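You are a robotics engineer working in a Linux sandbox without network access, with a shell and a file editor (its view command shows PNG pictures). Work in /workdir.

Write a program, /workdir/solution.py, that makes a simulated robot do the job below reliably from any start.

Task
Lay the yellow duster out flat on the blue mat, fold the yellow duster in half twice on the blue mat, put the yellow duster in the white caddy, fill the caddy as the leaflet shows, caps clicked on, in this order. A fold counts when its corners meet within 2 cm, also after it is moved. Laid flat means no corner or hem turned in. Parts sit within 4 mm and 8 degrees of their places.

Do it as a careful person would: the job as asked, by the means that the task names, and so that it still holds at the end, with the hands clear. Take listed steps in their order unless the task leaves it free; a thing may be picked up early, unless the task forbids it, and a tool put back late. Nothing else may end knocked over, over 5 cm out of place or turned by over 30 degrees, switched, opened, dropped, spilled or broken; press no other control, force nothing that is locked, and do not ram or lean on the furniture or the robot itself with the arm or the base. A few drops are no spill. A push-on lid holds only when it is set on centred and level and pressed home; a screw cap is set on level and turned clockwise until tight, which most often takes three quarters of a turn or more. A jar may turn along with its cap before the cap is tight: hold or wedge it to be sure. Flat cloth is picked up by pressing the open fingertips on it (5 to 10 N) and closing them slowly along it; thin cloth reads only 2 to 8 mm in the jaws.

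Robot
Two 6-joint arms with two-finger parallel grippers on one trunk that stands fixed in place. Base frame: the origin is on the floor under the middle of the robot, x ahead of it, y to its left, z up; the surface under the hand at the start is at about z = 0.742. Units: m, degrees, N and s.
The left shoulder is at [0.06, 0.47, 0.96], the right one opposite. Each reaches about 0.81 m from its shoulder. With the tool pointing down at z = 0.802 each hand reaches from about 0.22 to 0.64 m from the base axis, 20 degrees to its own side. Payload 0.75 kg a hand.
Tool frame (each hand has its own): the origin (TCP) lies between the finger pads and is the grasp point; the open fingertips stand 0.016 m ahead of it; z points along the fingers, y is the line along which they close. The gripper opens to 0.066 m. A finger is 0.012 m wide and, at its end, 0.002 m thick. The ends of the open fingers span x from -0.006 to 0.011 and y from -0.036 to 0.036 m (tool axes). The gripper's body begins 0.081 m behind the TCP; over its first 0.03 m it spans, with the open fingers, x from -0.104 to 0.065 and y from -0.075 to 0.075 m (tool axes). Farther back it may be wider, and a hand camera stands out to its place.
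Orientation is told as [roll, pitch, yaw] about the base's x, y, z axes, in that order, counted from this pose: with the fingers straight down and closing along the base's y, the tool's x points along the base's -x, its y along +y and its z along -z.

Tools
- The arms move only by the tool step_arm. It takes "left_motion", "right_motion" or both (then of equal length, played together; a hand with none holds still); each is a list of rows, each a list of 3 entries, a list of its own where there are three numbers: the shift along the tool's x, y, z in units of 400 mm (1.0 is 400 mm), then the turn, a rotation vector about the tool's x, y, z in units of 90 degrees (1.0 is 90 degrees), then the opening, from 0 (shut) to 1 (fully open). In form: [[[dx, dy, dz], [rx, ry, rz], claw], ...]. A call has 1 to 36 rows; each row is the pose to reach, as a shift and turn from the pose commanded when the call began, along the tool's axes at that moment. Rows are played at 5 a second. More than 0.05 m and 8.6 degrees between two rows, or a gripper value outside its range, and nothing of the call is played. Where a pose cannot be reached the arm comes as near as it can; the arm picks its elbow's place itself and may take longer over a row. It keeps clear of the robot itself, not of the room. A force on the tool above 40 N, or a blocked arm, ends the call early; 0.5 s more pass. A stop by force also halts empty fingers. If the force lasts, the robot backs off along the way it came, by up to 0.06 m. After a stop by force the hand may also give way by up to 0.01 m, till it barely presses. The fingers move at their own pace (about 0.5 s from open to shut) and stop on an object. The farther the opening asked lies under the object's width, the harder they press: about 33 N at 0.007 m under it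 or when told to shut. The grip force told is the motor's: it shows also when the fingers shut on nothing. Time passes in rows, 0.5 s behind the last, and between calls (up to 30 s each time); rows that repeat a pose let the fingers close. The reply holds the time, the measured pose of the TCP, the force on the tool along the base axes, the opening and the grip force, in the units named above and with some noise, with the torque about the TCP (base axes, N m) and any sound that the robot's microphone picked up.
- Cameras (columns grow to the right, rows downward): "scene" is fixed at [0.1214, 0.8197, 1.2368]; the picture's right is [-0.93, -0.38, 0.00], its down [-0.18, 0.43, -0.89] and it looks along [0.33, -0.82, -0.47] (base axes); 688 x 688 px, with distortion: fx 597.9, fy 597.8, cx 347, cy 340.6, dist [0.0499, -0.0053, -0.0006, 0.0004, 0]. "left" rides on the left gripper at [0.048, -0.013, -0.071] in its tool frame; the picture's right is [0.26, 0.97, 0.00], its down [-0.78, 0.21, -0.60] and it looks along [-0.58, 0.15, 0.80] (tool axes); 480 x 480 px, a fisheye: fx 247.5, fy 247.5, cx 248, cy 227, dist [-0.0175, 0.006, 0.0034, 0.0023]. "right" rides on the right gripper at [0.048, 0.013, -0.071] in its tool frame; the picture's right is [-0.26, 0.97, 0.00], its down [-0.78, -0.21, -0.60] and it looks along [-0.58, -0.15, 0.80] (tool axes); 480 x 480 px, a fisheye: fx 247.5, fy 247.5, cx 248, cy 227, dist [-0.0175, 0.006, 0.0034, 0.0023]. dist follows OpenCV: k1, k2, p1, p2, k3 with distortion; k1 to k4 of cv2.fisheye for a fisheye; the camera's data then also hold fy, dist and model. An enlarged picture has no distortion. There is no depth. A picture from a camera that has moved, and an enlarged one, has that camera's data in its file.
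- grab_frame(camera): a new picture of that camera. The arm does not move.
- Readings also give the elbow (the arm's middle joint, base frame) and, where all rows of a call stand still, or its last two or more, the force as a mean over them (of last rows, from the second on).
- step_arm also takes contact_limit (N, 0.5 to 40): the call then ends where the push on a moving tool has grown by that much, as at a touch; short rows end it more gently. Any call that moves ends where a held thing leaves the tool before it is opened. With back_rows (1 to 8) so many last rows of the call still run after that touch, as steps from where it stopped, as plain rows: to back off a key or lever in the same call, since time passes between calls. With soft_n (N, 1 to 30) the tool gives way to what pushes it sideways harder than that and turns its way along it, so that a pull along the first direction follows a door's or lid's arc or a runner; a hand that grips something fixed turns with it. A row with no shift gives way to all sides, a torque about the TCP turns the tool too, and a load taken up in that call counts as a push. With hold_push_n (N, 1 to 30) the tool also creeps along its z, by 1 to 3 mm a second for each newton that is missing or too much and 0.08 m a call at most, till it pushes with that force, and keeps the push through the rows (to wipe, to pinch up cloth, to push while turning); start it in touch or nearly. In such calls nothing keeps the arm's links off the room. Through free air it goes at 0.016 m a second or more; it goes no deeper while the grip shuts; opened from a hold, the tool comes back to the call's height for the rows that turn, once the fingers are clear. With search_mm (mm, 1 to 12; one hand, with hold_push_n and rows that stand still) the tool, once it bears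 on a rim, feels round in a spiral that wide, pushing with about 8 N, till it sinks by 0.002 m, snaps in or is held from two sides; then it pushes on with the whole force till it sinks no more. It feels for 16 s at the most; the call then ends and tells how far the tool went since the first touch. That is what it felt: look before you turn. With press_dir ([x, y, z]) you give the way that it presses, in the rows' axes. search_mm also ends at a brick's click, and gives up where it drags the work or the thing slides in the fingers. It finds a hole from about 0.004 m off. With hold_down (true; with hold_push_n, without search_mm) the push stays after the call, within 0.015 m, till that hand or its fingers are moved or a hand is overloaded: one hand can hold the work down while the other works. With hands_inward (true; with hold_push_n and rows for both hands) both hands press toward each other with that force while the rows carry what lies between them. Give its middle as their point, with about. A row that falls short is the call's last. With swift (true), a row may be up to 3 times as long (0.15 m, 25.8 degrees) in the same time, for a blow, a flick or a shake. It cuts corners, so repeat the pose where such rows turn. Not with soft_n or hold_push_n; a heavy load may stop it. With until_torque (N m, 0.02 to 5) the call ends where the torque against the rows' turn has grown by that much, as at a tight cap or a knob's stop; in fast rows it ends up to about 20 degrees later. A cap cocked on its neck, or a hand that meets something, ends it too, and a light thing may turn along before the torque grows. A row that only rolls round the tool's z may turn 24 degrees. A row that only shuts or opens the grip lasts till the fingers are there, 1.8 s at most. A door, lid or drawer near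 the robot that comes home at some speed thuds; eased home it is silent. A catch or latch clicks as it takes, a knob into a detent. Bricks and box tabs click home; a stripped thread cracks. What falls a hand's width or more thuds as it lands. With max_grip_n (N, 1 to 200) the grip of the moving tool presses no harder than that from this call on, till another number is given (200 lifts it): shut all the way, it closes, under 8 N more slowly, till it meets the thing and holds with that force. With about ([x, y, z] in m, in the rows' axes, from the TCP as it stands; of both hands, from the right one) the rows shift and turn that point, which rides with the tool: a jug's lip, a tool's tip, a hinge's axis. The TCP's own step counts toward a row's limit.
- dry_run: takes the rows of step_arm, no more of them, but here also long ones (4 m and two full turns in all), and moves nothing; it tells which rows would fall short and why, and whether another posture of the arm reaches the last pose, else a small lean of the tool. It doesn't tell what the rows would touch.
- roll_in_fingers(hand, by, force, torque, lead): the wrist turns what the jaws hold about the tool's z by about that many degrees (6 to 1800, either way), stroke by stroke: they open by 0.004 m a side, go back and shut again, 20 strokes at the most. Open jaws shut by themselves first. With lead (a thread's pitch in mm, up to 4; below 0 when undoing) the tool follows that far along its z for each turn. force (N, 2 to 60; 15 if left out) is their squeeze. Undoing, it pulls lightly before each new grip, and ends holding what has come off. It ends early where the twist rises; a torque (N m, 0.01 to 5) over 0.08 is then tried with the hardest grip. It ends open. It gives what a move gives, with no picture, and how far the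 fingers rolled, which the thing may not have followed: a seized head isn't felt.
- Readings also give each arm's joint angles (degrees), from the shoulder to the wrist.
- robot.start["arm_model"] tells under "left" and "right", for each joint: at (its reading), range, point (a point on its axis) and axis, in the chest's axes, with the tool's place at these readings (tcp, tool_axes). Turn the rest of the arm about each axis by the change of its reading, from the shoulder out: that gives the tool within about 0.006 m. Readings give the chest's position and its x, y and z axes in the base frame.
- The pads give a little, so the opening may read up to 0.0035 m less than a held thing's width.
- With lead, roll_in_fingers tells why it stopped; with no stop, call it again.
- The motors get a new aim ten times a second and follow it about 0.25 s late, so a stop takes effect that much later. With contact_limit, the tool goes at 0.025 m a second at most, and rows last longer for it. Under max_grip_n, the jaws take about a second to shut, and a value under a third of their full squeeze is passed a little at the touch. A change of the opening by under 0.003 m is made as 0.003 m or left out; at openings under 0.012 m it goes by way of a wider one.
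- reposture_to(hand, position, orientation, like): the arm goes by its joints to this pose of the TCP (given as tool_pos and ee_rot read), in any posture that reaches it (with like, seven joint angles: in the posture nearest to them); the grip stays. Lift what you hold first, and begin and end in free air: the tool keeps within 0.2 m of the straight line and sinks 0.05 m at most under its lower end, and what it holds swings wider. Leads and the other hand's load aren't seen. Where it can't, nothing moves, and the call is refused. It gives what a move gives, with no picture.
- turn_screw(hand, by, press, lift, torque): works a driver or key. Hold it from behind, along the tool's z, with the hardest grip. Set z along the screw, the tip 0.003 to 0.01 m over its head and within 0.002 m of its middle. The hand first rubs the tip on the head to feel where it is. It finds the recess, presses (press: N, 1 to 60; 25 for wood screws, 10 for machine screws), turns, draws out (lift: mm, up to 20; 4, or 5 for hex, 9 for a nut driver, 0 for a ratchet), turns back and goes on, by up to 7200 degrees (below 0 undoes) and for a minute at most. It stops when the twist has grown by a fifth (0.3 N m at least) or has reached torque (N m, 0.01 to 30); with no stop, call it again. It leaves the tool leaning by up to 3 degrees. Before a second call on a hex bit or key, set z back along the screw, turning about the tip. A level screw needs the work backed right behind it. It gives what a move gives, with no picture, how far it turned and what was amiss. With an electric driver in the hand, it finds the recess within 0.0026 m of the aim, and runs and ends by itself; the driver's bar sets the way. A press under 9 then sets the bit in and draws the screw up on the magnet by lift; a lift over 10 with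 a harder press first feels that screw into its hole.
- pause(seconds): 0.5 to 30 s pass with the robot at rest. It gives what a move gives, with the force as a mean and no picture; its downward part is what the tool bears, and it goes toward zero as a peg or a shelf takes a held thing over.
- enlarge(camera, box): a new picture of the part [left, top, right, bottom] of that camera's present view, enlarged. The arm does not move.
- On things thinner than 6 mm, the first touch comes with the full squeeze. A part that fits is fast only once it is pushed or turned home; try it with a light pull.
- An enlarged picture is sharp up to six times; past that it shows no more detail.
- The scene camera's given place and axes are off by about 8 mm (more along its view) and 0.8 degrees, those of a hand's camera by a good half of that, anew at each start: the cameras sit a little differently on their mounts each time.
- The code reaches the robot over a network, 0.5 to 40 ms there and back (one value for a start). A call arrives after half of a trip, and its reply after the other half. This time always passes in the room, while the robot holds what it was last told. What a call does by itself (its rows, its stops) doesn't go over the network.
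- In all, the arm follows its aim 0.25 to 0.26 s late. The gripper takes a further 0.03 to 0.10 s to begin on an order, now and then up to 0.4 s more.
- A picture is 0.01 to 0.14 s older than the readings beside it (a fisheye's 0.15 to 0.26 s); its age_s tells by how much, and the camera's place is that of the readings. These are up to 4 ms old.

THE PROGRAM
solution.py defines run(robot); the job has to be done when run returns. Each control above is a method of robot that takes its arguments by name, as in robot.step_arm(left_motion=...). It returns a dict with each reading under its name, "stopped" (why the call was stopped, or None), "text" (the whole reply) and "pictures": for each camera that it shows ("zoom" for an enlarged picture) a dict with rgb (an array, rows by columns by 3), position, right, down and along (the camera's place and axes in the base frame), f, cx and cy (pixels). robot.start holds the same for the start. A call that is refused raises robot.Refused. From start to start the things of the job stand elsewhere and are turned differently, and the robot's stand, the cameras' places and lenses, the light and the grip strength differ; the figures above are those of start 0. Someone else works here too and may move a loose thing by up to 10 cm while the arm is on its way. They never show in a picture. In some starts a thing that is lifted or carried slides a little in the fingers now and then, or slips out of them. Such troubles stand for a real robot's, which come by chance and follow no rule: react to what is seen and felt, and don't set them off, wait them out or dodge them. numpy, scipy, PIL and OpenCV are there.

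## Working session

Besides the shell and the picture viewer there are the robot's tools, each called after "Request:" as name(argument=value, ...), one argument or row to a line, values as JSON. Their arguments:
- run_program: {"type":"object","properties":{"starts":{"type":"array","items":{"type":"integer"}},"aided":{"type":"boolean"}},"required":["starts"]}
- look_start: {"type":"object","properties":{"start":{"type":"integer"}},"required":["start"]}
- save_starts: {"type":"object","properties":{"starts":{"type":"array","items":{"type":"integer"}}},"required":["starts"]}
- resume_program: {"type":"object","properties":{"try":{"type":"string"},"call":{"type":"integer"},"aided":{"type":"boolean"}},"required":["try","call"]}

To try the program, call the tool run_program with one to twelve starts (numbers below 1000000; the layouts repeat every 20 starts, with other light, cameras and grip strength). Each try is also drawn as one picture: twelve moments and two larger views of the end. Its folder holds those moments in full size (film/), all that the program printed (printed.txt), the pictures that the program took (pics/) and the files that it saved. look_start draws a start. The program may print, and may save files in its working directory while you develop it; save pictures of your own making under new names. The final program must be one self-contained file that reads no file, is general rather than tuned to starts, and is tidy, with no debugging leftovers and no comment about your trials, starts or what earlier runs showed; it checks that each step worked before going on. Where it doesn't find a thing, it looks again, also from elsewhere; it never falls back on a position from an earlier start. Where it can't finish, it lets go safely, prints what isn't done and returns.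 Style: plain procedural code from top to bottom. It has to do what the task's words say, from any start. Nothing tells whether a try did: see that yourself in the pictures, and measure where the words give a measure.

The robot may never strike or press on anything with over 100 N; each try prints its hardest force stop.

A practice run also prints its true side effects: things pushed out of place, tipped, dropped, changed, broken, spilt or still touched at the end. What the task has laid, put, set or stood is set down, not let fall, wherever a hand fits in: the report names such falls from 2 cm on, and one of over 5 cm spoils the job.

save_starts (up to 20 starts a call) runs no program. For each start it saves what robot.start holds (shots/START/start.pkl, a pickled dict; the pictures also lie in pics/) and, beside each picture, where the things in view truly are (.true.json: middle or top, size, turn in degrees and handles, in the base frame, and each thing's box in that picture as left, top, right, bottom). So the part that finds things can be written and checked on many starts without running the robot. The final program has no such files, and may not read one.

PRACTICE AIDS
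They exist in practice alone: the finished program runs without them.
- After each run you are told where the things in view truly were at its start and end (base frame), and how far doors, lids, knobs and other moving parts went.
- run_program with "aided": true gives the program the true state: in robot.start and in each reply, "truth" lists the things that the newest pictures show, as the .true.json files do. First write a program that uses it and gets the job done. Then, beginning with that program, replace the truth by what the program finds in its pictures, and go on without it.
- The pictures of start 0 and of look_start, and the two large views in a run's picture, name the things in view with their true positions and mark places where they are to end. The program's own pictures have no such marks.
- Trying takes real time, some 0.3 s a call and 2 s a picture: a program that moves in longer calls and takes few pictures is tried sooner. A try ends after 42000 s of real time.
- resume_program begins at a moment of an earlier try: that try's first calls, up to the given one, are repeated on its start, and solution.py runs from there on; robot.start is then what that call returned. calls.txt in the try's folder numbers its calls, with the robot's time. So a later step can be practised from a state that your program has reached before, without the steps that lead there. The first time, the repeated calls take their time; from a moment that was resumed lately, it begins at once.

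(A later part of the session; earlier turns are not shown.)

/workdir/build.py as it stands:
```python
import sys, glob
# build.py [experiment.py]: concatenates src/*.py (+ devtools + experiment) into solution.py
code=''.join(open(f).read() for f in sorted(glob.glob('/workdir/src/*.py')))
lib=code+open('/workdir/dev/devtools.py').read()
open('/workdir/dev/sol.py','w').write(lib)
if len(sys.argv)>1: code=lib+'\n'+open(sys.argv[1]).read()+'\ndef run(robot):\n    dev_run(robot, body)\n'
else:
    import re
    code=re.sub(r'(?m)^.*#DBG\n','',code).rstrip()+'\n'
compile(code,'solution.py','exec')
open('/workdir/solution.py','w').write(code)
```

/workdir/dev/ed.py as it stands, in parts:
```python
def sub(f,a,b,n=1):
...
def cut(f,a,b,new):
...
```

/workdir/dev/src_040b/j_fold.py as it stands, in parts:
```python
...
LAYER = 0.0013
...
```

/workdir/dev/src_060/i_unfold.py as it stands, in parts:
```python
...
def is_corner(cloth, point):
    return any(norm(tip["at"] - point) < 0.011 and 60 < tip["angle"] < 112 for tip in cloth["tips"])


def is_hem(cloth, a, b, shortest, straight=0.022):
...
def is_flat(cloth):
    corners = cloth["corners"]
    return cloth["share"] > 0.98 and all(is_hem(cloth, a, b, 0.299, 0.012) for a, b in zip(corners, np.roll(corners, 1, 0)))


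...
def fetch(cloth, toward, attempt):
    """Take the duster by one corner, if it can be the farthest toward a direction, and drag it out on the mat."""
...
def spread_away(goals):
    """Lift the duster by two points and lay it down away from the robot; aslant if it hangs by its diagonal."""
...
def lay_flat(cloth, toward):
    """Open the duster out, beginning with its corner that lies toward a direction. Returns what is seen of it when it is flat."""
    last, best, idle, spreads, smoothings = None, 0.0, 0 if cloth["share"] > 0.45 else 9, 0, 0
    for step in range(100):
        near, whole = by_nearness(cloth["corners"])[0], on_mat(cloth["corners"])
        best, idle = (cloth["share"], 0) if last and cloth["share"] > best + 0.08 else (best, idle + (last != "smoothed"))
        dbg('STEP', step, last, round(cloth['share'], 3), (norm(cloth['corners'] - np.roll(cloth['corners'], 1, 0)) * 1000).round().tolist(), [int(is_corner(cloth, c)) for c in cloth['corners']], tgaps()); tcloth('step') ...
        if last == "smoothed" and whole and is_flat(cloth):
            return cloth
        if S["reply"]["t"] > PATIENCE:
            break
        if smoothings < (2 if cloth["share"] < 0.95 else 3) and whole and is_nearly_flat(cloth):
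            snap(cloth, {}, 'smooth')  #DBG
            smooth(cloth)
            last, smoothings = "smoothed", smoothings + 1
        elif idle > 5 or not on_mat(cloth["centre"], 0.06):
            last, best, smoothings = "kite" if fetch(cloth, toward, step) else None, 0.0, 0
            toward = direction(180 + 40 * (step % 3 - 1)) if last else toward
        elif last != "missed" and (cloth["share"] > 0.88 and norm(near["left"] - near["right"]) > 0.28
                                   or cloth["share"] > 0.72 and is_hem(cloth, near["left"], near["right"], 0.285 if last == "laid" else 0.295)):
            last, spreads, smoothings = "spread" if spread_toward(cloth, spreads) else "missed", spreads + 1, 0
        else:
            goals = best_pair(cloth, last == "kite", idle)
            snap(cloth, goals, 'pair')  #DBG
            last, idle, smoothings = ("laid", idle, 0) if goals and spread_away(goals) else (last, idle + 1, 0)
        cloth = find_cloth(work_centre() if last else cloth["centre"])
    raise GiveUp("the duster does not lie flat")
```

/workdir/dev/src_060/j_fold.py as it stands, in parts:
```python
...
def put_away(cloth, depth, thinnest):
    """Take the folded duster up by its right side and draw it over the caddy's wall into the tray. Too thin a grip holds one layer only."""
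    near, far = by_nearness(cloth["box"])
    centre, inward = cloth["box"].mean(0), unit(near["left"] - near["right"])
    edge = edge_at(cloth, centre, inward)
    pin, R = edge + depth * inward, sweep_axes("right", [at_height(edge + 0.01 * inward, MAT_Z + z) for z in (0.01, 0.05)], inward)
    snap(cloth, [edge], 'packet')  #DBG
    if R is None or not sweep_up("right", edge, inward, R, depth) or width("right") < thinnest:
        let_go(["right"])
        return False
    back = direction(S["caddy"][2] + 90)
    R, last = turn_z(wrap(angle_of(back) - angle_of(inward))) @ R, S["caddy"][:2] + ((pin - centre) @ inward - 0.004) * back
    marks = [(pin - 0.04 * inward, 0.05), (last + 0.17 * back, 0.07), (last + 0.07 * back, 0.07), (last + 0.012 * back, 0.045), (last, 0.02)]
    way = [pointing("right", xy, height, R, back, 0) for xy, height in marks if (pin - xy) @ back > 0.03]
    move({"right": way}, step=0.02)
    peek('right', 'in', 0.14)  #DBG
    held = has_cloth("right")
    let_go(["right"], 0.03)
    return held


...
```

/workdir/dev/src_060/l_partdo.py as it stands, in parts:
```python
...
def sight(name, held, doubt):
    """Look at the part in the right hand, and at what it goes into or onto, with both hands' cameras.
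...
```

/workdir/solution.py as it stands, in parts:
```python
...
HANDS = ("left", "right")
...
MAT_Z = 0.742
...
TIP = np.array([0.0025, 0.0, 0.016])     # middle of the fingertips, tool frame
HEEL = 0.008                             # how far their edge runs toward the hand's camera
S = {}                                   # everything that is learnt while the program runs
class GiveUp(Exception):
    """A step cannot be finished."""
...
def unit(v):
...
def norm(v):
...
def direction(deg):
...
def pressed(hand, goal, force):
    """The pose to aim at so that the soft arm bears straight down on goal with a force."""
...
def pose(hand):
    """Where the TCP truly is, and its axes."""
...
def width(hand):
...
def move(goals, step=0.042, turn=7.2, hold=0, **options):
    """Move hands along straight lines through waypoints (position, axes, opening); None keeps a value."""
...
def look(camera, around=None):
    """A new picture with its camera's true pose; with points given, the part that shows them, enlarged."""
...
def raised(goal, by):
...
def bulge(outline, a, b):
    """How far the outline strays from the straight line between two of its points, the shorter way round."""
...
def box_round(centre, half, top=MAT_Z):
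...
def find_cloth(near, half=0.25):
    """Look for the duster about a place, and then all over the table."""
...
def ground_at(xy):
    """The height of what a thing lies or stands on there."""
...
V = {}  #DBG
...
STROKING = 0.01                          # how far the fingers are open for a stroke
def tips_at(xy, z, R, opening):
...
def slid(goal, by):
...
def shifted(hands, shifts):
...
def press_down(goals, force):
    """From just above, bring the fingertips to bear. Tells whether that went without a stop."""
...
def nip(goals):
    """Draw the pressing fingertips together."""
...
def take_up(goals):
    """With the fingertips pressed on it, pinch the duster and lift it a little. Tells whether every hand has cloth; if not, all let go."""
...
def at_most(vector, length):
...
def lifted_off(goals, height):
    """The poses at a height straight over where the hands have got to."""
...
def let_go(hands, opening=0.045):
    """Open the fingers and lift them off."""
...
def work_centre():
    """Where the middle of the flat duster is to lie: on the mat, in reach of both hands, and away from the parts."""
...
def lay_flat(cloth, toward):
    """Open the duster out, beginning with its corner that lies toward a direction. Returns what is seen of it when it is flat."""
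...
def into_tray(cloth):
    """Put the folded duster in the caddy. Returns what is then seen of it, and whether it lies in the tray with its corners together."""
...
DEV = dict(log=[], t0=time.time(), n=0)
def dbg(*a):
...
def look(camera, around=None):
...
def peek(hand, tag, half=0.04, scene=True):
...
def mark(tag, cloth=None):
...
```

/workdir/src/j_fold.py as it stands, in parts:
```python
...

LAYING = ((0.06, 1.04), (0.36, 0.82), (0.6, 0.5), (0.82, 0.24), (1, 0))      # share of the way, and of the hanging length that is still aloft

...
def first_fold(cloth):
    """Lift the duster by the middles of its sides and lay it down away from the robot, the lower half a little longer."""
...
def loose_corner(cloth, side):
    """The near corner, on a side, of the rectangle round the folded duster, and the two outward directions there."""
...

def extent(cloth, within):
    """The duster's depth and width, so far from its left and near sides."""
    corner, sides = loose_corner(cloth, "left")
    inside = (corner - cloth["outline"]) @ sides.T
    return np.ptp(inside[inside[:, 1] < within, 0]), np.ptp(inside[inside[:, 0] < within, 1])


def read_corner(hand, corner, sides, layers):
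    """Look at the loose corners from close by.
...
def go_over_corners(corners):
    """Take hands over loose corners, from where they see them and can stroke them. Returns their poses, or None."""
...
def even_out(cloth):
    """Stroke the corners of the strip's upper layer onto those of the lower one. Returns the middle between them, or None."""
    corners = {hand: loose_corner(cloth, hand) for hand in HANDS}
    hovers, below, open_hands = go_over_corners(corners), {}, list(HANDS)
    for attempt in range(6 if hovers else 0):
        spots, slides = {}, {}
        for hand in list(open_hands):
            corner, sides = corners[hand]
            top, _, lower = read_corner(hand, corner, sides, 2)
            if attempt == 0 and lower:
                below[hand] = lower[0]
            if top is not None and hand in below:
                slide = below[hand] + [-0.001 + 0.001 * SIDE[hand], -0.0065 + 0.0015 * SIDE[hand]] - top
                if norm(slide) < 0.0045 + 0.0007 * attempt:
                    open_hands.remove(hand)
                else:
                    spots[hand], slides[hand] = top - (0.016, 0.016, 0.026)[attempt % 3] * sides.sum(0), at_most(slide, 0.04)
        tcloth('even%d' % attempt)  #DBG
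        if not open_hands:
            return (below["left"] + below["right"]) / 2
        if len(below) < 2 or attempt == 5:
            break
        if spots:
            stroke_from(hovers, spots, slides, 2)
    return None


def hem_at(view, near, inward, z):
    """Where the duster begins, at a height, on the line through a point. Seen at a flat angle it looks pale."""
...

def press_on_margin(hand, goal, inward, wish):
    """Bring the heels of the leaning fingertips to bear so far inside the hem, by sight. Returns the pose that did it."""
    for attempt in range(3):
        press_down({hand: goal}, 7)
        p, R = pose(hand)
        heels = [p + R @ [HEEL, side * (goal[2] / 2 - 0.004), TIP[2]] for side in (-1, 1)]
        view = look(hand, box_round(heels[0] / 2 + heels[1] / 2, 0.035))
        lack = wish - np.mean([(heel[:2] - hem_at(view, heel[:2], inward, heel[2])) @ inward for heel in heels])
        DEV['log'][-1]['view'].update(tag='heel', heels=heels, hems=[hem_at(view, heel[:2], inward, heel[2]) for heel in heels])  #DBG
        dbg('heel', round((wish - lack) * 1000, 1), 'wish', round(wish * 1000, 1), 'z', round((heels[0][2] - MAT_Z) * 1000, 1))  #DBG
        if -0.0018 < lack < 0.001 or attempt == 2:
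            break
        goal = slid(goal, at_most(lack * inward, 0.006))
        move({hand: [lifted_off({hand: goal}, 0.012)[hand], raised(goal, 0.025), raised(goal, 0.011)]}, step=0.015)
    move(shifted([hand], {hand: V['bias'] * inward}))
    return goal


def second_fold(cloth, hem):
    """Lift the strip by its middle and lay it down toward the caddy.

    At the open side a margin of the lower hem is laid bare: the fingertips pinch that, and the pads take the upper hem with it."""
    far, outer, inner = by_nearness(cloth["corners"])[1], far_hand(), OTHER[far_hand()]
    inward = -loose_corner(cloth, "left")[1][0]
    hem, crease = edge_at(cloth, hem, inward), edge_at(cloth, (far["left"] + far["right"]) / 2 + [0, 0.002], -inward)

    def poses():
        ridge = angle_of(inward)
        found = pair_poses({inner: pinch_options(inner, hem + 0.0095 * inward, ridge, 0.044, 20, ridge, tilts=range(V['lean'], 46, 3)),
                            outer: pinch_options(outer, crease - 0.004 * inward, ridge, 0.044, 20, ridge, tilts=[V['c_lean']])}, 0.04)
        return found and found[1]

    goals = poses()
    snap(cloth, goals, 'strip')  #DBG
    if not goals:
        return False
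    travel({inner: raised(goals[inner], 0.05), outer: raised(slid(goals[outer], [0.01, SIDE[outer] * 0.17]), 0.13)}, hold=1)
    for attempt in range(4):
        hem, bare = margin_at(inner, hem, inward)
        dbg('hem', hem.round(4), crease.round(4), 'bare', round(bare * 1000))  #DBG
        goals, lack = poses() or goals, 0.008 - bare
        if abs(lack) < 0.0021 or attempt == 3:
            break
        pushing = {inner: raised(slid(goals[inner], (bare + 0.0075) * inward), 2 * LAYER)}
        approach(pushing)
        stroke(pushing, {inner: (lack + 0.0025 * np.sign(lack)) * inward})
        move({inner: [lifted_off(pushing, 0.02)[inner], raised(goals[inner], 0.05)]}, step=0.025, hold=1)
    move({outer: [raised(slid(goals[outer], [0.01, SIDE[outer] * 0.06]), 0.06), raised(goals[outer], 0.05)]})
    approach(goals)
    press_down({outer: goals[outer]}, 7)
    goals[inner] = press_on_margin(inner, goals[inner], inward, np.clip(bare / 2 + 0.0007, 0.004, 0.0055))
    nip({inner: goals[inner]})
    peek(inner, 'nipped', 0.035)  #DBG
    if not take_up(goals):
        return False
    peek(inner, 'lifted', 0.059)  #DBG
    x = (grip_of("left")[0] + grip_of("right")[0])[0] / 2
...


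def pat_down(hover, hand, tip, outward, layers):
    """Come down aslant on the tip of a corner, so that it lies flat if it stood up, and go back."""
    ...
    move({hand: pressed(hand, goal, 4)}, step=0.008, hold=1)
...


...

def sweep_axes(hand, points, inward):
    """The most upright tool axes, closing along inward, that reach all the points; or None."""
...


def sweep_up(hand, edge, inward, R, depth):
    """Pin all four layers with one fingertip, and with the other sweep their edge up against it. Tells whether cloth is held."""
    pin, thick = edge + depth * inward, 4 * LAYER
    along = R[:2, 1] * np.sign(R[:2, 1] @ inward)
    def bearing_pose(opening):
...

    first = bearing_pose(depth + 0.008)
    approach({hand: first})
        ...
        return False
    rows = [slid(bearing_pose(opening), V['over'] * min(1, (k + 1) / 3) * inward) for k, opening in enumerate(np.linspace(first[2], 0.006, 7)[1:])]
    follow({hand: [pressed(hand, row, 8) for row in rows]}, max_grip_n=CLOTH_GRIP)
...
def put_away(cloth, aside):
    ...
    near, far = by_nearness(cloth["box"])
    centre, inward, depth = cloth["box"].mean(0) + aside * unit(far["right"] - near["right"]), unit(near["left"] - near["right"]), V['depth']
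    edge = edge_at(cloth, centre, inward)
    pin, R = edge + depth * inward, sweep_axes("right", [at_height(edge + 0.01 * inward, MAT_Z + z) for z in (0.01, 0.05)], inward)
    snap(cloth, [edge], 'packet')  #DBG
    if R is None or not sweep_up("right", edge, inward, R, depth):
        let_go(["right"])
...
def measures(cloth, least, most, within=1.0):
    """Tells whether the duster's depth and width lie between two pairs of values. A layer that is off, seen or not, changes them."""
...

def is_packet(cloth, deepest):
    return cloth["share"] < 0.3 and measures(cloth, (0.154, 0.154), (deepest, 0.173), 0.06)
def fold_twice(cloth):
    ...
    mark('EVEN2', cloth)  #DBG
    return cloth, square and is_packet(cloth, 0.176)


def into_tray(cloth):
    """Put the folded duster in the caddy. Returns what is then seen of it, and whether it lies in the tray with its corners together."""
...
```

```bash
cd /workdir; cp -r src dev/src_061; PYTHONPATH=dev python3 - <<'E'
from ed import *
f='j_fold.py'
# even_out: start further back when the upper layer is much too short
sub(f,'''    corners = {hand: loose_corner(cloth, hand) for hand in HANDS}
    hovers, below, open_hands = go_over_corners(corners), {}, list(HANDS)
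    for attempt in range(6 if hovers else 0):
        spots, slides = {}, {}
        for hand in list(open_hands):
            corner, sides = corners[hand]
            top, _, lower = read_corner(hand, corner, sides, 2)
''','''    corners, short = {hand: loose_corner(cloth, hand) for hand in HANDS}, max(0.0, 2 * (extent(cloth)[0] - 0.18))
    hovers = go_over_corners({hand: (corner - short * sides[0], sides) for hand, (corner, sides) in corners.items()})
    below, open_hands = {}, list(HANDS)
    for attempt in range(6 if hovers else 0):
        spots, slides = {}, {}
        for hand in list(open_hands):
            corner, sides = corners[hand]
            top, _, lower = read_corner(hand, corner - (attempt == 0) * short * sides[0], sides, 2)
''')
sub(f,'def extent(cloth, within):','def extent(cloth, within=1.0):')
cut(f,'def press_on_margin','def second_fold','''def press_on_margin(hand, goal, inward):
    """Bring the heels of the leaning fingertips to bear on the bare margin, by sight. Returns the pose that did it."""
    for attempt in range(3):
        press_down({hand: goal}, 7)
        p, R = pose(hand)
        heels = [p + R @ [HEEL, side * (goal[2] / 2 - 0.004), TIP[2]] for side in (-1, 1)]
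        view = look(hand, box_round(heels[0] / 2 + heels[1] / 2, 0.035))
        lack = MARGIN - np.mean([(heel[:2] - hem_at(view, heel[:2], inward, heel[2])) @ inward for heel in heels])
        DEV['log'][-1]['view'].update(tag='heel', heels=heels, hems=[hem_at(view, heel[:2], inward, heel[2]) for heel in heels])  #DBG
        dbg('heel', round((MARGIN - lack) * 1000, 1), 'z', round((heels[0][2] - MAT_Z) * 1000, 1))  #DBG
        if -0.002 < lack < 0.0018 or attempt == 2:
            break
        goal = slid(goal, at_most(lack * inward, 0.006))
        move({hand: [lifted_off({hand: goal}, 0.012)[hand], raised(goal, 0.025), raised(goal, 0.011)]}, step=0.015)
    move(shifted([hand], {hand: 0.005 * inward}))
    return goal


''')
sub(f,"LAYING = (","MARGIN = 0.008                           # how far the lower hem is laid bare for the second fold\nLAYING = (")
sub(f,"hem + 0.0095 * inward, ridge, 0.044, 20, ridge, tilts=range(V['lean'], 46, 3))","hem + 0.0108 * inward, ridge, 0.044, 20, ridge, tilts=(42, 45))")
sub(f,"tilts=[V['c_lean']]","tilts=[12]")
sub(f,"goals, lack = poses() or goals, 0.008 - bare","goals, lack = poses() or goals, MARGIN - bare")
sub(f,"(bare + 0.0075) * inward","(bare + 0.0062) * inward")
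sub(f,'''press_on_margin(inner, goals[inner], inward, np.clip(bare / 2 + 0.0007, 0.004, 0.0055))
    nip({inner: goals[inner]})
    peek(inner, 'nipped', 0.035)  #DBG
    if not take_up(goals):
        return False
''','''press_on_margin(inner, goals[inner], inward)
    nip({inner: goals[inner]})
    peek(inner, 'nipped', 0.035)  #DBG
    if width(inner) < 0.0024 or not take_up(goals) or not 0.0027 < width(inner) < 0.006:     # it does not hold both hems
        let_go(HANDS)
        return False
''')
cut(f,'def pat_down','def sweep_axes','''def pat_down(hover, tip, outward):
    """Come down aslant on the uppermost corner's tip, so that it lies flat if it stood up, and go back."""
    goal = tips_at(tip - 0.005 * outward, ground_at(tip) + 4 * LAYER + 0.001, hover[1], STROKING)
    move({"left": [raised(slid(goal, -back * outward), height) for back, height in ((0.024, 0.04), (0.02, 0.018), (0.002, 0.005))]}, step=0.02)
    move({"left": pressed("left", goal, 4)}, step=0.008, hold=1)
    move({"left": [lifted_off({"left": goal}, 0.03)["left"], hover]}, step=0.025, hold=1)


def square_up(cloth):
    """Pat the four loose corners down. Tells whether they meet."""
    corner, sides = loose_corner(cloth, "left")
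    hovers = go_over_corners({"left": (corner, sides)})
    top, rim, _ = read_corner("left", corner, sides, 4) if hovers else (None, None, [])
    if top is None or norm(rim - top) > 0.025:
        return False
    pat_down(hovers["left"], top, unit(sides.sum(0)))
    top, rim, _ = read_corner("left", corner, sides, 4)
    return top is not None and np.all(sides @ (rim - top) < [0.0135, 0.012])


''')
sub(f,"V['over'] * min","0.004 * min")
sub(f,"unit(near[\"left\"] - near[\"right\"]), V['depth']","unit(near[\"left\"] - near[\"right\"])")
sub(f,"    centre, inward, depth = cloth","    centre, inward = cloth")
sub(f,"pin, R = edge + depth * inward, sweep_axes","pin, R = edge + SWEEP * inward, sweep_axes")
sub(f,'sweep_up("right", edge, inward, R, depth)','sweep_up("right", edge, inward, R)')
sub(f,"def sweep_up(hand, edge, inward, R, depth):","def sweep_up(hand, edge, inward, R):")
sub(f,"pin, thick = edge + depth * inward","pin, thick = edge + SWEEP * inward")
sub(f,"bearing_pose(depth + 0.008)","bearing_pose(SWEEP + 0.008)")
sub(f,"LAYING = (","SWEEP = 0.02                             # how far from its edge the folded duster is pinned to be taken up\nLAYING = (")
cut(f,'def is_packet','def into_tray','''def is_packet(cloth, deepest=0.175):
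    return cloth["share"] < 0.3 and measures(cloth, (0.154, 0.154), (deepest, 0.172), 0.06)


def fold_twice(cloth):
    """Fold the flat duster in half, and in half again. Returns what is then seen of it, and whether its corners meet."""
    mark('FLAT', cloth)  #DBG
    folded, cloth = first_fold(cloth), find_cloth(work_centre())
    mark('FOLD1', cloth)  #DBG
    if not folded or not measures(cloth, (0.169, 0.3), (0.205, 0.34)):
        return cloth, False
    hem, cloth = even_out(cloth), find_cloth(work_centre())
    mark('ALIGNED', cloth)  #DBG
    if hem is None or not measures(cloth, (0.156, 0.3), (0.169, 0.335)):
        return cloth, False
    folded, cloth = second_fold(cloth, hem), find_cloth(work_centre())
    mark('FOLD2', cloth)  #DBG
    if not folded or not is_packet(cloth, 0.178):
        return cloth, False
    square, cloth = square_up(cloth), find_cloth(cloth["centre"])
    mark('EVEN2', cloth)  #DBG
    return cloth, square and is_packet(cloth)


''')
sub(f,"is_packet(cloth, 0.176)","is_packet(cloth)")
f='i_unfold.py'
sub(f,'60 < tip["angle"] < 112','60 < tip["angle"] < 120')
sub(f,'''    corners = cloth["corners"]
    return cloth["share"] > 0.98 and all(is_hem(cloth, a, b, 0.299, 0.012) for a, b in zip(corners, np.roll(corners, 1, 0)))
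''','''    """A corner or hem that is turned in shortens a side or makes one crooked."""
    sides = list(zip(cloth["corners"], np.roll(cloth["corners"], 1, 0)))
    crooked = max(bulge(cloth["outline"], a, b) for a, b in sides)
    return cloth["share"] > 0.98 and all(is_hem(cloth, a, b, 0.298 + crooked, 0.012) for a, b in sides)
''')
sub(f,'''        elif last != "missed" and (cloth["share"] > 0.88 and norm(near["left"] - near["right"]) > 0.28
                                   or cloth["share"] > 0.72 and is_hem(cloth, near["left"], near["right"], 0.285 if last == "laid" else 0.295)):
''','''        elif last != "missed" and spreads < 3 and (
                cloth["share"] > 0.88 and norm(near["left"] - near["right"]) > 0.28
                or cloth["share"] > 0.72 and is_hem(cloth, near["left"], near["right"], 0.285 if last == "laid" else 0.295)):
''')
sub(f,'''            last, idle, smoothings = ("laid", idle, 0) if goals and spread_away(goals) else (last, idle + 1, 0)
''','''            last, idle = ("laid", idle) if goals and spread_away(goals) else (last, idle + 1)
            spreads = smoothings = 0
''')
sub(f,'''last, best, smoothings = "kite" if fetch(cloth, toward, step) else None, 0.0, 0''','''last, best, spreads, smoothings = "kite" if fetch(cloth, toward, step) else None, 0.0, 0, 0''')
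E
python3 build.py; python3 dev/lint.py solution.py x; grep -n "V\[" solution.py; wc solution.py; cat src/l_partdo.py
```

```text
unused local p in sag
unused local p0 in send
unused local R0 in send
unused local hold in follow
unused local marks in move
unused local h in balance_white
unused local finger_weight in errors
unused local place in part_balls
unused local x in fixed_balls
unused local y in fixed_balls
unused local i in genexpr
unused local t in genexpr
unused local attempt in travel
unused local centre in box_round
unused local half in box_round
unused local top in box_round
unused local last in edges_at
unused local hidden in outer_corners
unused local shifts in shifted
unused local force in press_down
unused local most in stroke
unused local height in lifted_off
unused local opening in let_go
unused local lean in carry
unused local swing in carry
unused local marks in line_ways
unused local first in line_ways
unused local yaw in line_ways
unused local middle in hang_up
unused local height in hang_up
unused local heading in hang_up
unused local slack in hang_up
unused local start in hang_up
unused local first in hang_up
unused local here in drag_out
unused local yaw in drag_out
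unused local by in apart
unused local start in lay_down
unused local end in lay_down
unused local height in lay_down
unused local heading in lay_down
unused local slack in lay_down
unused local aside in lay_down
unused local corners in by_nearness
unused local inset in near_corner_poses
unused local opening in near_corner_poses
unused local gives in near_corner_poses
unused local near in near_corner_poses
unused local far in near_corner_poses
unused local inward in near_corner_poses
unused local near in spread_toward
unused local ideal_row in smooth
unused local length in fold_over
unused local back in fold_over
unused local marks in fold_over
unused local near in first_fold
unused local far in first_fold
unused local across in first_fold
unused local inward in go_over_corners
unused local p in press_on_margin
unused local R in press_on_margin
unused local view in press_on_margin
unused local around in rings_of
unused local bands in locate_parts
unused local across in fit_caddy
unused local lines in fit_caddy
unused local without in clearance
unused local margin in part_box
unused local attempt in carry_part
unused local name in free_spots
unused local others in free_spots
unused local name in spots_beside_mat
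unused local views in spots_beside_mat
unused local avoid in spots_beside_mat
unused local others in spots_beside_mat
unused local bare in spots_beside_mat
unused local attempt in clear_mat
unused local box in sight
unused local attempt in bring
unused local attempt in press_cap
unused local reach in hand_over
unused local attempt in stow
unused ['run']
  2580  16510 125403 solution.py


# ---------------------------------------------------------------- handling the parts

# The usual and the greatest height of the grip on each part, and its force.
HOLD = {"bottle": (0.056, 0.066, 24), "tube": (0.054, 0.066, 24), "brush": (0.042, 0.048, 24), "blower": (0.050, 0.056, 15),
        "bottle cap": (0.019, 0.019, 15), "tube cap": (0.0115, 0.0115, 15)}
CAP_ON = {"bottle cap": ("bottle", 0.075), "tube cap": ("tube", 0.072)}      # what a cap goes on, and how high its rim then sits
WELL_DEPTH = RIM_Z - FLOOR_Z


def clearance(balls, without=()):
    """The least distance from some balls to the parts, the caddy and what is fixed."""
    local = (balls[:, :2] - S["caddy"][:2]) @ turn_z(S["caddy"][2])[:2, :2]
    beside = np.maximum(np.abs(local - [0.035, 0]) - [0.141, 0.106], 0)
    gaps = [gap(balls, fixed_balls())] + [(off_part(name, place, balls[:, :3]) - balls[:, 3]).min()
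                                          for name, place in S["parts"].items() if name not in without]
    return min(gaps + [(norm(np.c_[beside, np.maximum(balls[:, 2] - RIM_Z, 0)]) - balls[:, 3]).min()])


def above_table(goal):
    body = hand_balls(*goal)
    return (body[:, 2] - body[:, 3])[body[:, 3] > 0.022].min() > TABLE_Z + 0.003


def loose_opening(name, play=0.018):
    return min(JAW, 2 * PARTS[name][0] + play)


def grip_pose(name, place, grip):
    """The open hand round a part. A grip is a heading, a lean from the part's axis, and how far toward the fingertips the axis runs."""
    heading, tilt, ahead = grip
    R = rotvec(unit(np.cross(UP, place[1])) * np.arccos(np.clip(place[1][2], -1, 1))) @ facing(heading, tilt)
    return place[0] + HOLD[name][int(ahead > 0.01)] * place[1] - R @ [0.002, 0, ahead], R, loose_opening(name)


def backed(goal, by, up=0.0):
    return goal[0] - by * goal[1][:, 2] + up * UP, goal[1], goal[2]


def hover_over(name, goal):
    """Drawn back from a grip so far that the fingertips are above the part."""
    return backed(goal, 0.03, max(0.015, PARTS[name][1] - HOLD[name][0] + 0.024 - 0.03 * -goal[1][2, 2]))


def grip_cost(hand, name, place, grip, play=0.018):
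    """How awkward a grip on a part in some place is, or None if it cannot be had."""
    goal = grip_pose(name, place, grip)[:2] + (loose_opening(name, play),)
    way = [goal, backed(goal, 0.012, 0.015), hover_over(name, goal), raised(goal, 0.04)]
    if not all(reachable(hand, *point[:2], -0.004) for point in way):
        return None
    clear = min(clearance(fine_balls(*point), [name, CAP_ON.get(name, [None])[0] if place[0][2] > RIM_Z else None]) for point in way)
    if clear < 0.003 or not above_table(goal):
        return None
    strain = (not reachable(hand, *goal[:2], 0.015)) + 4 * (not reachable(hand, *goal[:2], 0.002))
    return 2 * max(0, 1 - clear / 0.016) ** 2 + 0.5 * strain + (wrap(grip[0] - bearing(hand, place[0])) / 80) ** 2


def best_heading(hand, name, place, tilt, ahead, play=0.018, swings=(0, -15, 15, -30, 30, -45, 45, -60, 60, -80, 80)):
    """The cheapest grip with a given lean, as (cost, grip), or None."""
    best = None
    for swing in swings:
        if best is not None and best[0] <= (swing / 80) ** 2:
            break
        grip = (bearing(hand, place[0]) + swing, tilt, ahead)
        cost = grip_cost(hand, name, place, grip, play)
        if cost is not None and (best is None or cost < best[0]):
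            best = cost, grip
    return best


def plan_move(hand, name, targets, play=0.018):
    """How a hand can take a part to one of some places: (cost, grip to take it, place, grip there), or None."""
    best = None
    kinds = [(((tilt - 25) / 30) ** 2 + 100 * (ahead - 0.002), tilt, ahead)
             for tilt in np.arange(5, 66, 5) for ahead in ((0.009,) if name in CAP_ON else (0.002, 0.011))]
    for cost, tilt, ahead in sorted(kinds):
        taking = None if best is not None and best[0] < cost else best_heading(hand, name, S["parts"][name], tilt, ahead)
        for target in targets if taking else []:
            putting = best_heading(hand, name, target, tilt, ahead, play, *([(0, -25, 25)] if len(targets) > 1 else []))
            if putting:
                if best is None or cost + taking[0] + putting[0] < best[0]:
                    best = cost + taking[0] + putting[0], taking[1], target, putting[1]
                break
    return best


def part_box(name, place, margin=0.012):
    """Points round a part, with a margin."""
    ends = [place[0], place[0] + PARTS[name][1] * place[1]]
    return np.array([end + (PARTS[name][0] + margin) * step for end in ends for step in np.vstack([np.eye(3), -np.eye(3)])])


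def refit(name, views, place, spread, axes=np.eye(3), least=0.75):
    """Fit a part in two rounds. Returns its place, or None if it is not about there."""
    for gate, scale in ((0.012, 1.0), (0.004, 0.5)):
        place, share = fit_part(name, views, place, scale * np.array(spread), gate, axes)
    dbg('refit', name, len(views), round(share, 2), off_truth(name, place))  #DBG
    return place if share > least else None


def check_part(hand, name):
    """Measure a standing part anew from close by. Tells whether it is still about there."""
    place = refit(name, [look(hand, part_box(name, S["parts"][name], 0.02))], S["parts"][name], (0.006, 0.006, 0.0003, 0, 0, 0))
    if place is None:
        forget(name)
    else:
        S["parts"][name] = place
    return place is not None


def forget(name):
    S["last seen"][name] = S["parts"].pop(name)[0][:2]


def holds_part(hand, name):
    thinnest = 0.012 if name == "brush" else 1.5 * PARTS[name][0]
    return thinnest < width(hand) < 2 * PARTS[name][0] + 0.004


def take_part(hand, name, grip):
    """Look at a part from close by, and grip it. Returns its place in the tool's frame, or None."""
    travel({hand: hover_over(name, grip_pose(name, S["parts"][name], grip)), OTHER[hand]: rest_pose(OTHER[hand])}, hold=1)
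    if not check_part(hand, name):
        return None
    place = S["parts"][name]
    goal = grip_pose(name, place, grip)
    stopped = move({hand: [hover_over(name, goal), backed(goal, 0.012, 0.015), raised(goal, 0.003 if name in CAP_ON else 0)]}, step=0.02)
    if not stopped:
        settle([hand], 0.001, 2, 0 if name in CAP_ON else 0.002)
        if name in CAP_ON:
            move({hand: goal})
        set_jaws({hand: 0.0}, hold=1, max_grip_n=HOLD[name][2])
    dbg('gripped', name, np.round(grip, 3), width(hand), S['reply'][hand + '_grip_force'], (miss(hand) * 1000).round(1))  #DBG
    if stopped or not holds_part(hand, name):
        release(hand, name)
        forget(name)
        return None
    forget(name)
    p, R = pose(hand)
    return R.T @ (place[0] - p) * [1, 0, 1], unit(R.T @ place[1] * [1, 0, 1])


def release(hand, name, play=0.018):
    """Open the fingers slowly, and draw them back from a part."""
    S["aim"][hand] = (*S["aim"][hand][:2], width(hand))
    set_jaws({hand: max(width(hand) + 0.004, loose_opening(name, play))}, rows=2)
    move({hand: [backed(S["aim"][hand], 0.012, 0.015), hover_over(name, S["aim"][hand])]}, step=0.02, hold=1)


def held_place(held, tool):
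    return tool[0] + tool[1] @ held[0], tool[1] @ held[1]


def pose_for(held, place, R):
    """The pose, with axes near R, in which a held part has some place."""
    axis = R @ held[1]
    R = rotvec(unit(np.cross(axis, place[1])) * np.arccos(np.clip(axis @ place[1], -1, 1))) @ R
    return place[0] - R @ held[0], R, 0.0


def low_way(hand, name, held, goal):
    """Waypoints that take a held part to a pose, as low as clears everything, so that it comes to no harm if it slips."""
    start, ways = S["aim"][hand], []
    turns = [end[0][:2] + radius * direction(a) for end in (start, goal) for radius in (0.07, 0.13) for a in range(0, 360, 45)]
    for height in (0.014, 0.045, 0.07, 0.1, 0.135):
        first, last = [raised(end, max(0.0, TABLE_Z + height - held_place(held, end)[0][2])) for end in (start, goal)]
        for xy in [(first[0][:2] + last[0][:2]) / 2] + turns:
            legs = norm(xy - first[0][:2]), norm(xy - last[0][:2])
            turn = blend(first, last, legs[0] / (sum(legs) + 1e-6))
            turn = at_height(xy, turn[0][2] + TABLE_Z + height - held_place(held, turn)[0][2]), *turn[1:]
            climb = max(0.0, last[0][2] - turn[0][2])
            ways.append((height + 0.2 * sum(legs) + 2 * climb * legs[1], [first, turn, raised(turn, climb), last]))

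    def room(tool):
        skin = rings_of(name, held_place(held, tool), 8).reshape(-1, 3)
        return clearance(np.vstack([np.c_[skin, np.zeros(len(skin))], fine_balls(*tool[:2], width(hand))]))

    least = min(room(start), room(goal)) - 0.001
    for _, way in sorted(ways, key=lambda way: way[0]):
        passed = [blend(a, b, t) for a, b in zip(way, way[1:]) for t in np.linspace(1, 0, int(norm(a[0] - b[0]) / 0.015) + 2)]
        if all(reachable(hand, *tool[:2], -0.004) and room(tool) > min(0.012, least + 0.15 * min(norm(tool[0] - start[0]), norm(tool[0] - goal[0])))
               for tool in passed):
            dbg('carry', [(held_place(held, w)[0] - [0, 0, TABLE_Z]).round(3).tolist() for w in way])  #DBG
            return way + [goal]
    dbg('carry high')  #DBG
    return [first] + glide(hand, first, last) + [goal]


def carry_part(hand, name, held, goal):
    """Take a held part to a pose. Tells whether it is still held; if not, notes where it was lost."""
    for attempt in range(3):
        if not holds_part(hand, name):
            break
        stopped = move({hand: low_way(hand, name, held, goal)}, step=0.025, hold=1)
        S["last seen"][name] = held_place(held, pose(hand))[0][:2]
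        if not stopped:
            return holds_part(hand, name)
    return False


def measure_held(hand, name, held, views, doubt=1.0):
    """How a part sits in the fingers now, or None if it is not there. It may have swivelled between them."""
    p, R = views[0]["tool"]
    spread = doubt * np.array([0.005, 0.001 * len(views), 0.005, 1, 2 if name in CAP_ON else 6, 1])
    for swivel in (0, 15, -15, 30, -30, 45, -45, 60, -60) if holds_part(hand, name) else ():
        place = refit(name, views, held_place(held, (p, R @ rotvec([0, np.radians(swivel), 0]))), spread, R, 0.9 if swivel else 0.75)
        if place is not None:
            dbg('held', name, swivel, ((R.T @ (place[0] - p) - held[0]) * 1000).round(1).tolist(), np.degrees(R.T @ place[1] - held[1]).round(1).tolist(), width(hand))  #DBG
            return R.T @ (place[0] - p), R.T @ place[1]
    return None


def free_spots(name, near):
    """Places on the mat that are away from the other parts, the nearest to a point first."""
    others = [place[0][:2] for other, place in S["parts"].items() if other != name] + [np.zeros(2)]
    spots = [S["mat"][:2] + [x, y] for x in np.arange(-0.17, 0.16, 0.035) for y in np.arange(-0.17, 0.18, 0.035)]
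    return [(at_height(xy, MAT_Z), UP) for xy in sorted(spots, key=lambda xy: norm(xy - near[:2])) if norm(others - xy).min() > 0.09]


def spots_beside_mat(name, views, avoid):
    """Bare places on the table to the left of the mat that are away from the other parts and from a point."""
    others = [place[0][:2] for other, place in S["parts"].items() if other != name]
    spots = [S["mat"][:2] + [x, MAT_HALF[1] + y] for y in np.arange(0.07, 0.2, 0.02) for x in np.arange(-0.05, 0.26, 0.02)]
    room = [min(norm(np.array(others + [np.zeros(2)]) - xy).min(), norm(avoid - xy) - 0.07, 0.1) for xy in spots]
    bare = [max(sample(colour_mask(view, "plain").astype(np.float32), project(view, box_round(xy, 0.03, TABLE_Z))[None]).mean() for view in views) for xy in spots]
    return [(at_height(spots[i], TABLE_Z), UP) for i in np.argsort(np.negative(room), kind="stable") if room[i] > 0.055 and bare[i] > 0.9]


def clear_mat(views, avoid):
    """Stand aside what is on the mat."""
    for name in SHAPES:
        for attempt in range(3):
            if name in S["parts"] and not on_mat(S["parts"][name][0][:2], 0.01):
                break
            if name in S["parts"] or search_parts([name]):
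                plan = plan_move("left", name, spots_beside_mat(name, views, avoid)[:25])
                dbg('clear', name, plan and (round(plan[0], 2), np.round(plan[1], 3), plan[2][0].round(3)))  #DBG
                if plan and on_mat(S["parts"][name][0][:2], 0.01):
                    set_down("left", name, plan)


def lower(hand, goal, step=0.004):
    """Go down to a pose, and once more by what friction has held the hand back."""
    stopped = move({hand: goal}, step=step)
    if not stopped and miss(hand)[2] < -0.003:
        settle([hand], tries=1)


def fits(hand, name, goal):
    """Tells whether a hand that holds a part can take a pose."""
    balls = fine_balls(*goal[:2], loose_opening(name, 0.004))
    return reachable(hand, *goal[:2], -0.004) and above_table(goal) and clearance(balls, CAP_ON.get(name, ())) > 0.002


def stand(hand, name, held, choices):
    """Stand a held part in the first that will do of some places, each with tool axes, or of the free ones. Tells whether it stands."""
    for attempt in range(3):
        here, R = held_place(held, pose(hand))[0], pose_for(held, (UP, UP), pose(hand)[1])[1]
        spare = [(place, turn_z(bearing(hand, place[0]) + swing - yaw_of(R)) @ R) for place in free_spots(name, here) for swing in (0, 40, -40)]
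        target, R = next(((place, R) for place, R in choices + spare if fits(hand, name, pose_for(held, place, R))), spare[0])
        if not carry_part(hand, name, held, raised(pose_for(held, target, R), 0.012)):
            continue
        held = measure_held(hand, name, held, [look(hand, part_box(name, held_place(held, pose(hand)), 0.025))]) or held
        goal = pose_for(held, target, R)
        if attempt == 2 or fits(hand, name, goal):
            move({hand: raised(goal, 0.012)}, step=0.01)
            lower(hand, raised(goal, -0.002))
            dbg('stood', (miss(hand) * 1000).round(1))  #DBG
            S["parts"][name] = target
            break
    release(hand, name)
    return name in S["parts"] and check_part(hand, name)


def set_down(hand, name, plan):
    """Take a part and stand it somewhere else. Tells whether it stands there."""
    _, taking, target, putting = plan
    held = take_part(hand, name, taking)
    return held is not None and stand(hand, name, held, [(target, grip_pose(name, target, putting)[1])])


def place_in_caddy(name):
    if name in CAP_ON:
        foot, axis = S["parts"][CAP_ON[name][0]]
        return foot + CAP_ON[name][1] * axis, axis
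    return well_floor(name), UP


def side_pose(target):
    """A pose from which the left hand sees a point beside the right one, across that one's own view."""
    heading = bearing("left", target)
    for distance in np.arange(0.17, 0.6, 0.02):
        R = facing(heading, 45)
        p = target - distance * at_height(direction(heading), -0.4)
        if reachable("left", p, R, 0.01) and arms_gap((p, R, JAW), S["aim"]["right"]) > 0.05 and clearance(hand_balls(p, R, JAW)) > 0.02:
            return p, R, JAW
    return rest_pose("left")


def well_in_view(name, view):
    """The place of a well's floor as a picture shows it, or None. The right hand's pictures keep track of the caddy."""
    caddy, score = fit_caddy([view], S["caddy"], WELLS, [(0.002, 6, 0, 0), (0.001, 2, 2, 1), (0.0005, 2, 1, 1)])
    foot = at_height(caddy[:2] + turn_z(caddy[2])[:2, :2] @ [WELL_ROW, WELLS[name][0]], caddy[3] - WELL_DEPTH)
    dbg('well', name, view['camera'], round(score, 1), ((foot - well_floor(name)) * 1000).round(1).tolist())  #DBG
    if score > 2.5 and view["camera"] == "right":
        shift_caddy(caddy)
    return (foot, UP) if score > 2.5 else None


def sight(name, held, doubt):
    """Look at the part in the right hand, and at what it goes into or onto, with both hands' cameras.

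    Returns how it is held and the place it has to go to; each is None if it is not seen."""
    place = held_place(held, pose("right"))
    below, height = CAP_ON.get(name, (None, 0))
    box = np.vstack([part_box(name, place), part_box(below, S["parts"][below]) if below else box_round(well_floor(name), 0.045, RIM_Z)])
    views = [look(hand, box) for hand in ("right", "left")]
    if below:
        S["parts"][name] = place
        found = [refit(below, [view], S["parts"][below], (0.004, 0.004, 0.0015, 0.7, 0.7, 0)) for view in views]
        S["parts"][below] = (at_height(found[0][0] + height * found[0][1], FLOOR_Z), UP) if found[0] else S["parts"][below]
        del S["parts"][name]
    else:
        found = [well_in_view(name, view) for view in views]
    targets = [there and (there[0] + height * there[1], UP) for there in found]
    if all(targets):
        S["side shift"] = targets[0][0] - targets[1][0]
    views[1]["p"] = views[1]["p"] + S["side shift"]
    return measure_held("right", name, held, views, doubt), targets[0]


def way_in(name, held, R):
    """Steps into a part's place, each a shift from there and an axis.

    A part dips one edge of its foot past the rim, moves up to the wall on that side, and straightens as it goes down."""
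    mouth = PARTS[CAP_ON[name][0]][1] - CAP_ON[name][1] if name in CAP_ON else WELL_DEPTH
    if name == "bottle cap":
        return [((mouth + 0.006) * UP, UP), (-0.001 * UP, UP)]
    for lean, side in ((18, -1), (18, 1), (13, -1), (13, 1), (8, -1), (8, 1), (0, 1)):
        slant = side * np.tan(np.radians(lean)) * at_height(direction(yaw_of(R)), 0)
        way = [(aside * (-slant if name in CAP_ON else slant) + (mouth + height) * UP, unit(UP + share * slant))
               for aside, height, share in ((-0.007, PARTS[name][0] * norm(slant) + 0.005, 1), (-0.007, -0.001, 1), (0.006, -0.002, 1),
                                            (0.005, -0.006, 0.5), (0.002, -0.011, 0))]
        if all(fits("right", name, step_pose(held, place_in_caddy(name), step, R)) for step in way):
            break
    dbg('way in', lean, side)  #DBG
    return way


def step_pose(held, target, step, R):
    return pose_for(held, (target[0] + step[0], step[1]), R)


def line_up(name, held, R):
    """Bring the held part to the start of its way in. Returns how it is held, its place or None, and the way."""
    for attempt in range(3):
        now, target = sight(name, held, 0.5 if attempt else 1.0)
        held = now or held
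        way = way_in(name, held, R)
        if now is None or target is None or not fits("right", name, pose_for(held, target, R)):
            return held, None, way
        off = held_place(held, pose("right"))[0] - target[0] - way[0][0]
        dbg('line', (off * 1000).round(1).tolist(), 'truly', true_off(name))  #DBG
        if norm(off[:2]) < 0.0018 and abs(off[2]) < 0.004:
            break
        goal = step_pose(held, target, way[0], R)
        if abs(off[2]) > 0.004 or attempt == 0:
            move({"right": [raised(goal, max(0, off[2])), goal]}, step=0.005, turn=4)
        S["aim"]["right"] = goal
        settle(["right"], 0.0008, 3, 0.002)
    return held, target, way


def enter(name, held, target, way, R):
    """Follow the way in, and go down to the floor of the well. Tells whether nothing held the hand up."""
    for steps in filter(len, (way[1:3], way[3:])):
        stopped = move({"right": [step_pose(held, target, step, R) for step in steps]}, step=0.003, turn=3)
        dbg('entered', (miss('right') * 1000).round(1), S['reply']['right_force'], true_off(name))  #DBG
    if stopped or miss("right")[2] < -0.0058:
        return False
    if name in WELLS:
        target = well_in_view(name, look("right", box_round(well_floor(name), 0.08, RIM_Z))) or target
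        lower("right", raised(pose_for(held, target, R), -0.001), 0.006)
        dbg('bottomed', (miss('right') * 1000).round(1), true_off(name))  #DBG
    return miss("right")[2] > -0.009 and holds_part("right", name)


def seen_in_place(name):
    views = [look(hand, part_box(name, S["parts"][name], 0.02)) for hand in HANDS]
    views[0]["p"] = views[0]["p"] + S["side shift"]
    return refit(name, views, S["parts"][name], (0.002, 0.002, 0.0005, 0.5, 0.5, 0), least=0.65) is not None


def bring(name, plan):
    """Take a part to its place in the caddy; if that fails, stand it back on the mat. Tells whether it is seen in its place."""
    _, taking, target, putting = plan
    held, R = take_part("right", name, taking), grip_pose(name, target, putting)[1]
    if held is None:
        return False
    for attempt in range(3):
        start = step_pose(held, place_in_caddy(name), way_in(name, held, R)[0], R)
        if not fits("right", name, start) or not carry_part("right", name, held, raised(start, 0.011)):
            break
        travel({"left": side_pose(held_place(held, start)[0])}, hold=1)
        held, target, way = line_up(name, held, R)
        if target is None:
            break
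        if enter(name, held, target, way, R):
            S["parts"][name] = place_in_caddy(name)
            release("right", name, 0.012)
            if not seen_in_place(name):
                forget(name)
            return name in S["parts"]
        move({"right": raised(step_pose(held, target, (way[0][0], UP), R), 0.011)}, step=0.01)
    dbg('BACK')  #DBG
    travel({"left": rest_pose("left")})
    stand("right", name, held, [])
    find_caddy()
    return False


def press_cap(name, clicks):
    """Push a cap home with the shut fingertips. Tells whether a click has been heard since there were so many."""
    for attempt in range(2):
        if S["clicks"] > clicks:
            break
        top = S["parts"][name][0] + (PARTS[name][1] + 0.002) * UP
        heading = bearing("right", top)
        R = facing(heading, least_tilt("right", [top, top + 0.04 * UP], heading, 60, 0.008, 7.5) or 45)
        goal = top - R @ [0.0065, 0, 0.016], R, 0.0
        move({"right": [raised(goal, 0.04), raised(goal, 0.006)]}, step=0.015)
        settle(["right"], 0.001, 3, 0.002)
        for force in (10, 18, 26, 33, 40, 46, 51, 55):
            stopped = move({"right": pressed("right", goal, force)}, step=0.004)
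            dbg('pushed', force, ((goal[0] - pose('right')[0]) * 1000).round(1), S['reply']['right_force'], S['clicks'] - clicks)  #DBG
            if stopped or S["clicks"] > clicks or norm(S["reply"]["right_force"]) > 36 or (goal[0] - pose("right")[0])[2] > 0.01:
                break
        move({"right": goal}, step=0.01)
        move({"right": backed((*goal[:2], JAW), 0.03, 0.02)}, step=0.02, hold=1)
        dbg('capped', S['clicks'] - clicks, true_off(name), true_off(CAP_ON[name][0]))  #DBG
    return S["clicks"] > clicks


def hand_over(name):
    """Let the left hand stand a part where the right one reaches it, or first whatever is in its way."""
    shoulder, there = S["shoulder"]["right"][:2], S["parts"][name][0]
    reach = np.clip(norm(caddy_point([WELL_ROW, 0.08]) - shoulder), 0.56, 0.66)
    near = [other for other, place in S["parts"].items() if other not in S["stowed"] and norm(place[0] - there) < 0.15]
    for other in sorted(near, key=lambda other: norm(S["parts"][other][0] - there)):
        spots = [place for place in free_spots(other, S["parts"][other][0]) if abs(norm(place[0][:2] - shoulder) - reach) < 0.05]
        plan = plan_move("left", other, spots) if other == name or ground_at(S["parts"][other][0]) < MAT_Z else None
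        dbg('plan left', other, plan and (round(plan[0], 2), np.round(plan[1], 3), plan[2][0].round(3)))  #DBG
        if plan:
            set_down("left", other, plan)
            return
    forget(name)


def stow(name):
    """Put one part in its place in the caddy. Tells whether it is there."""
    for attempt in range(8):
        missing = [other for other in SHAPES if other not in S["parts"] and (other == name or attempt == 1)]
        if missing and not search_parts(missing) and name not in S["parts"]:
            return False
        plan, clicks = plan_move("right", name, [place_in_caddy(name)], 0.012), S["clicks"]
        dbg('plan right', name, plan and (round(plan[0], 2), np.round(plan[1], 3), np.round(plan[3], 3)))  #DBG
        if plan is None:
            hand_over(name)
        elif bring(name, plan) and (name in WELLS or press_cap(name, clicks)):
            return True
    return False


def fill_caddy():
    """Stand the parts in their wells and put the caps on, in the leaflet's order."""
    for name in SHAPES:
        if not stow(name):
            raise GiveUp("the %s is not in its place" % name)
        S["stowed"].add(name)
        checkpoint(name.replace(' ', ''))  #DBG
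```

```bash
cd /workdir; cat > dev/e19.py <<'E'
job = run
def round_variant(r): return dict(peek=1)
def stow_duster(cloth):
    toward = unit([1, -0.35])
    while S["reply"]["t"] < 620:
        cloth, done = fold_twice(lay_flat(cloth, toward))
        if done:
            cloth, done = into_tray(cloth)
        toward = direction(135 if cloth["share"] < 0.4 else 180)
        dbg('VERDICT', done)
    raise GiveUp("time")
def body(robot):
    global PATIENCE
    PATIENCE = 740
    job(robot)
E
python3 build.py dev/e19.py; python3 dev/lint.py solution.py; ls dev/e*.py; cat dev/e9.py 2>/dev/null | head -30; grep -l fill_caddy dev/e*.py
```

```text
dev/e10.py
dev/e11.py
dev/e12.py
dev/e13.py
dev/e14.py
dev/e15.py
dev/e16.py
dev/e17.py
dev/e18.py
dev/e19.py
dev/e2.py
dev/e3.py
dev/e4.py
dev/e5.py
dev/e6.py
dev/e7.py
dev/e8.py
dev/e9.py
dev/ed.py
dev/edgetest.py
dev/edgetest2.py
_fixed = fixed_balls
def fixed_balls():
    c = np.array(DEV['heap']); return np.vstack([_fixed(), [[c[0] + a, c[1] + b, 0.755, 0.045] for a in (-.04, .03) for b in (-.04, .04)]])
def body(robot):
    DEV['heap'] = None
    begin(robot); views = calibrate(); DEV['heap'] = truth('yellow duster')['centre']
    find_caddy()
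    search_parts(list(SHAPES)); checkpoint('found')
    fill_caddy()
    travel({h: rest_pose(h) for h in HANDS}); look('scene', box_round(caddy_point([WELL_ROW, 0]), 0.1, 0.86))
dev/e9.py
```

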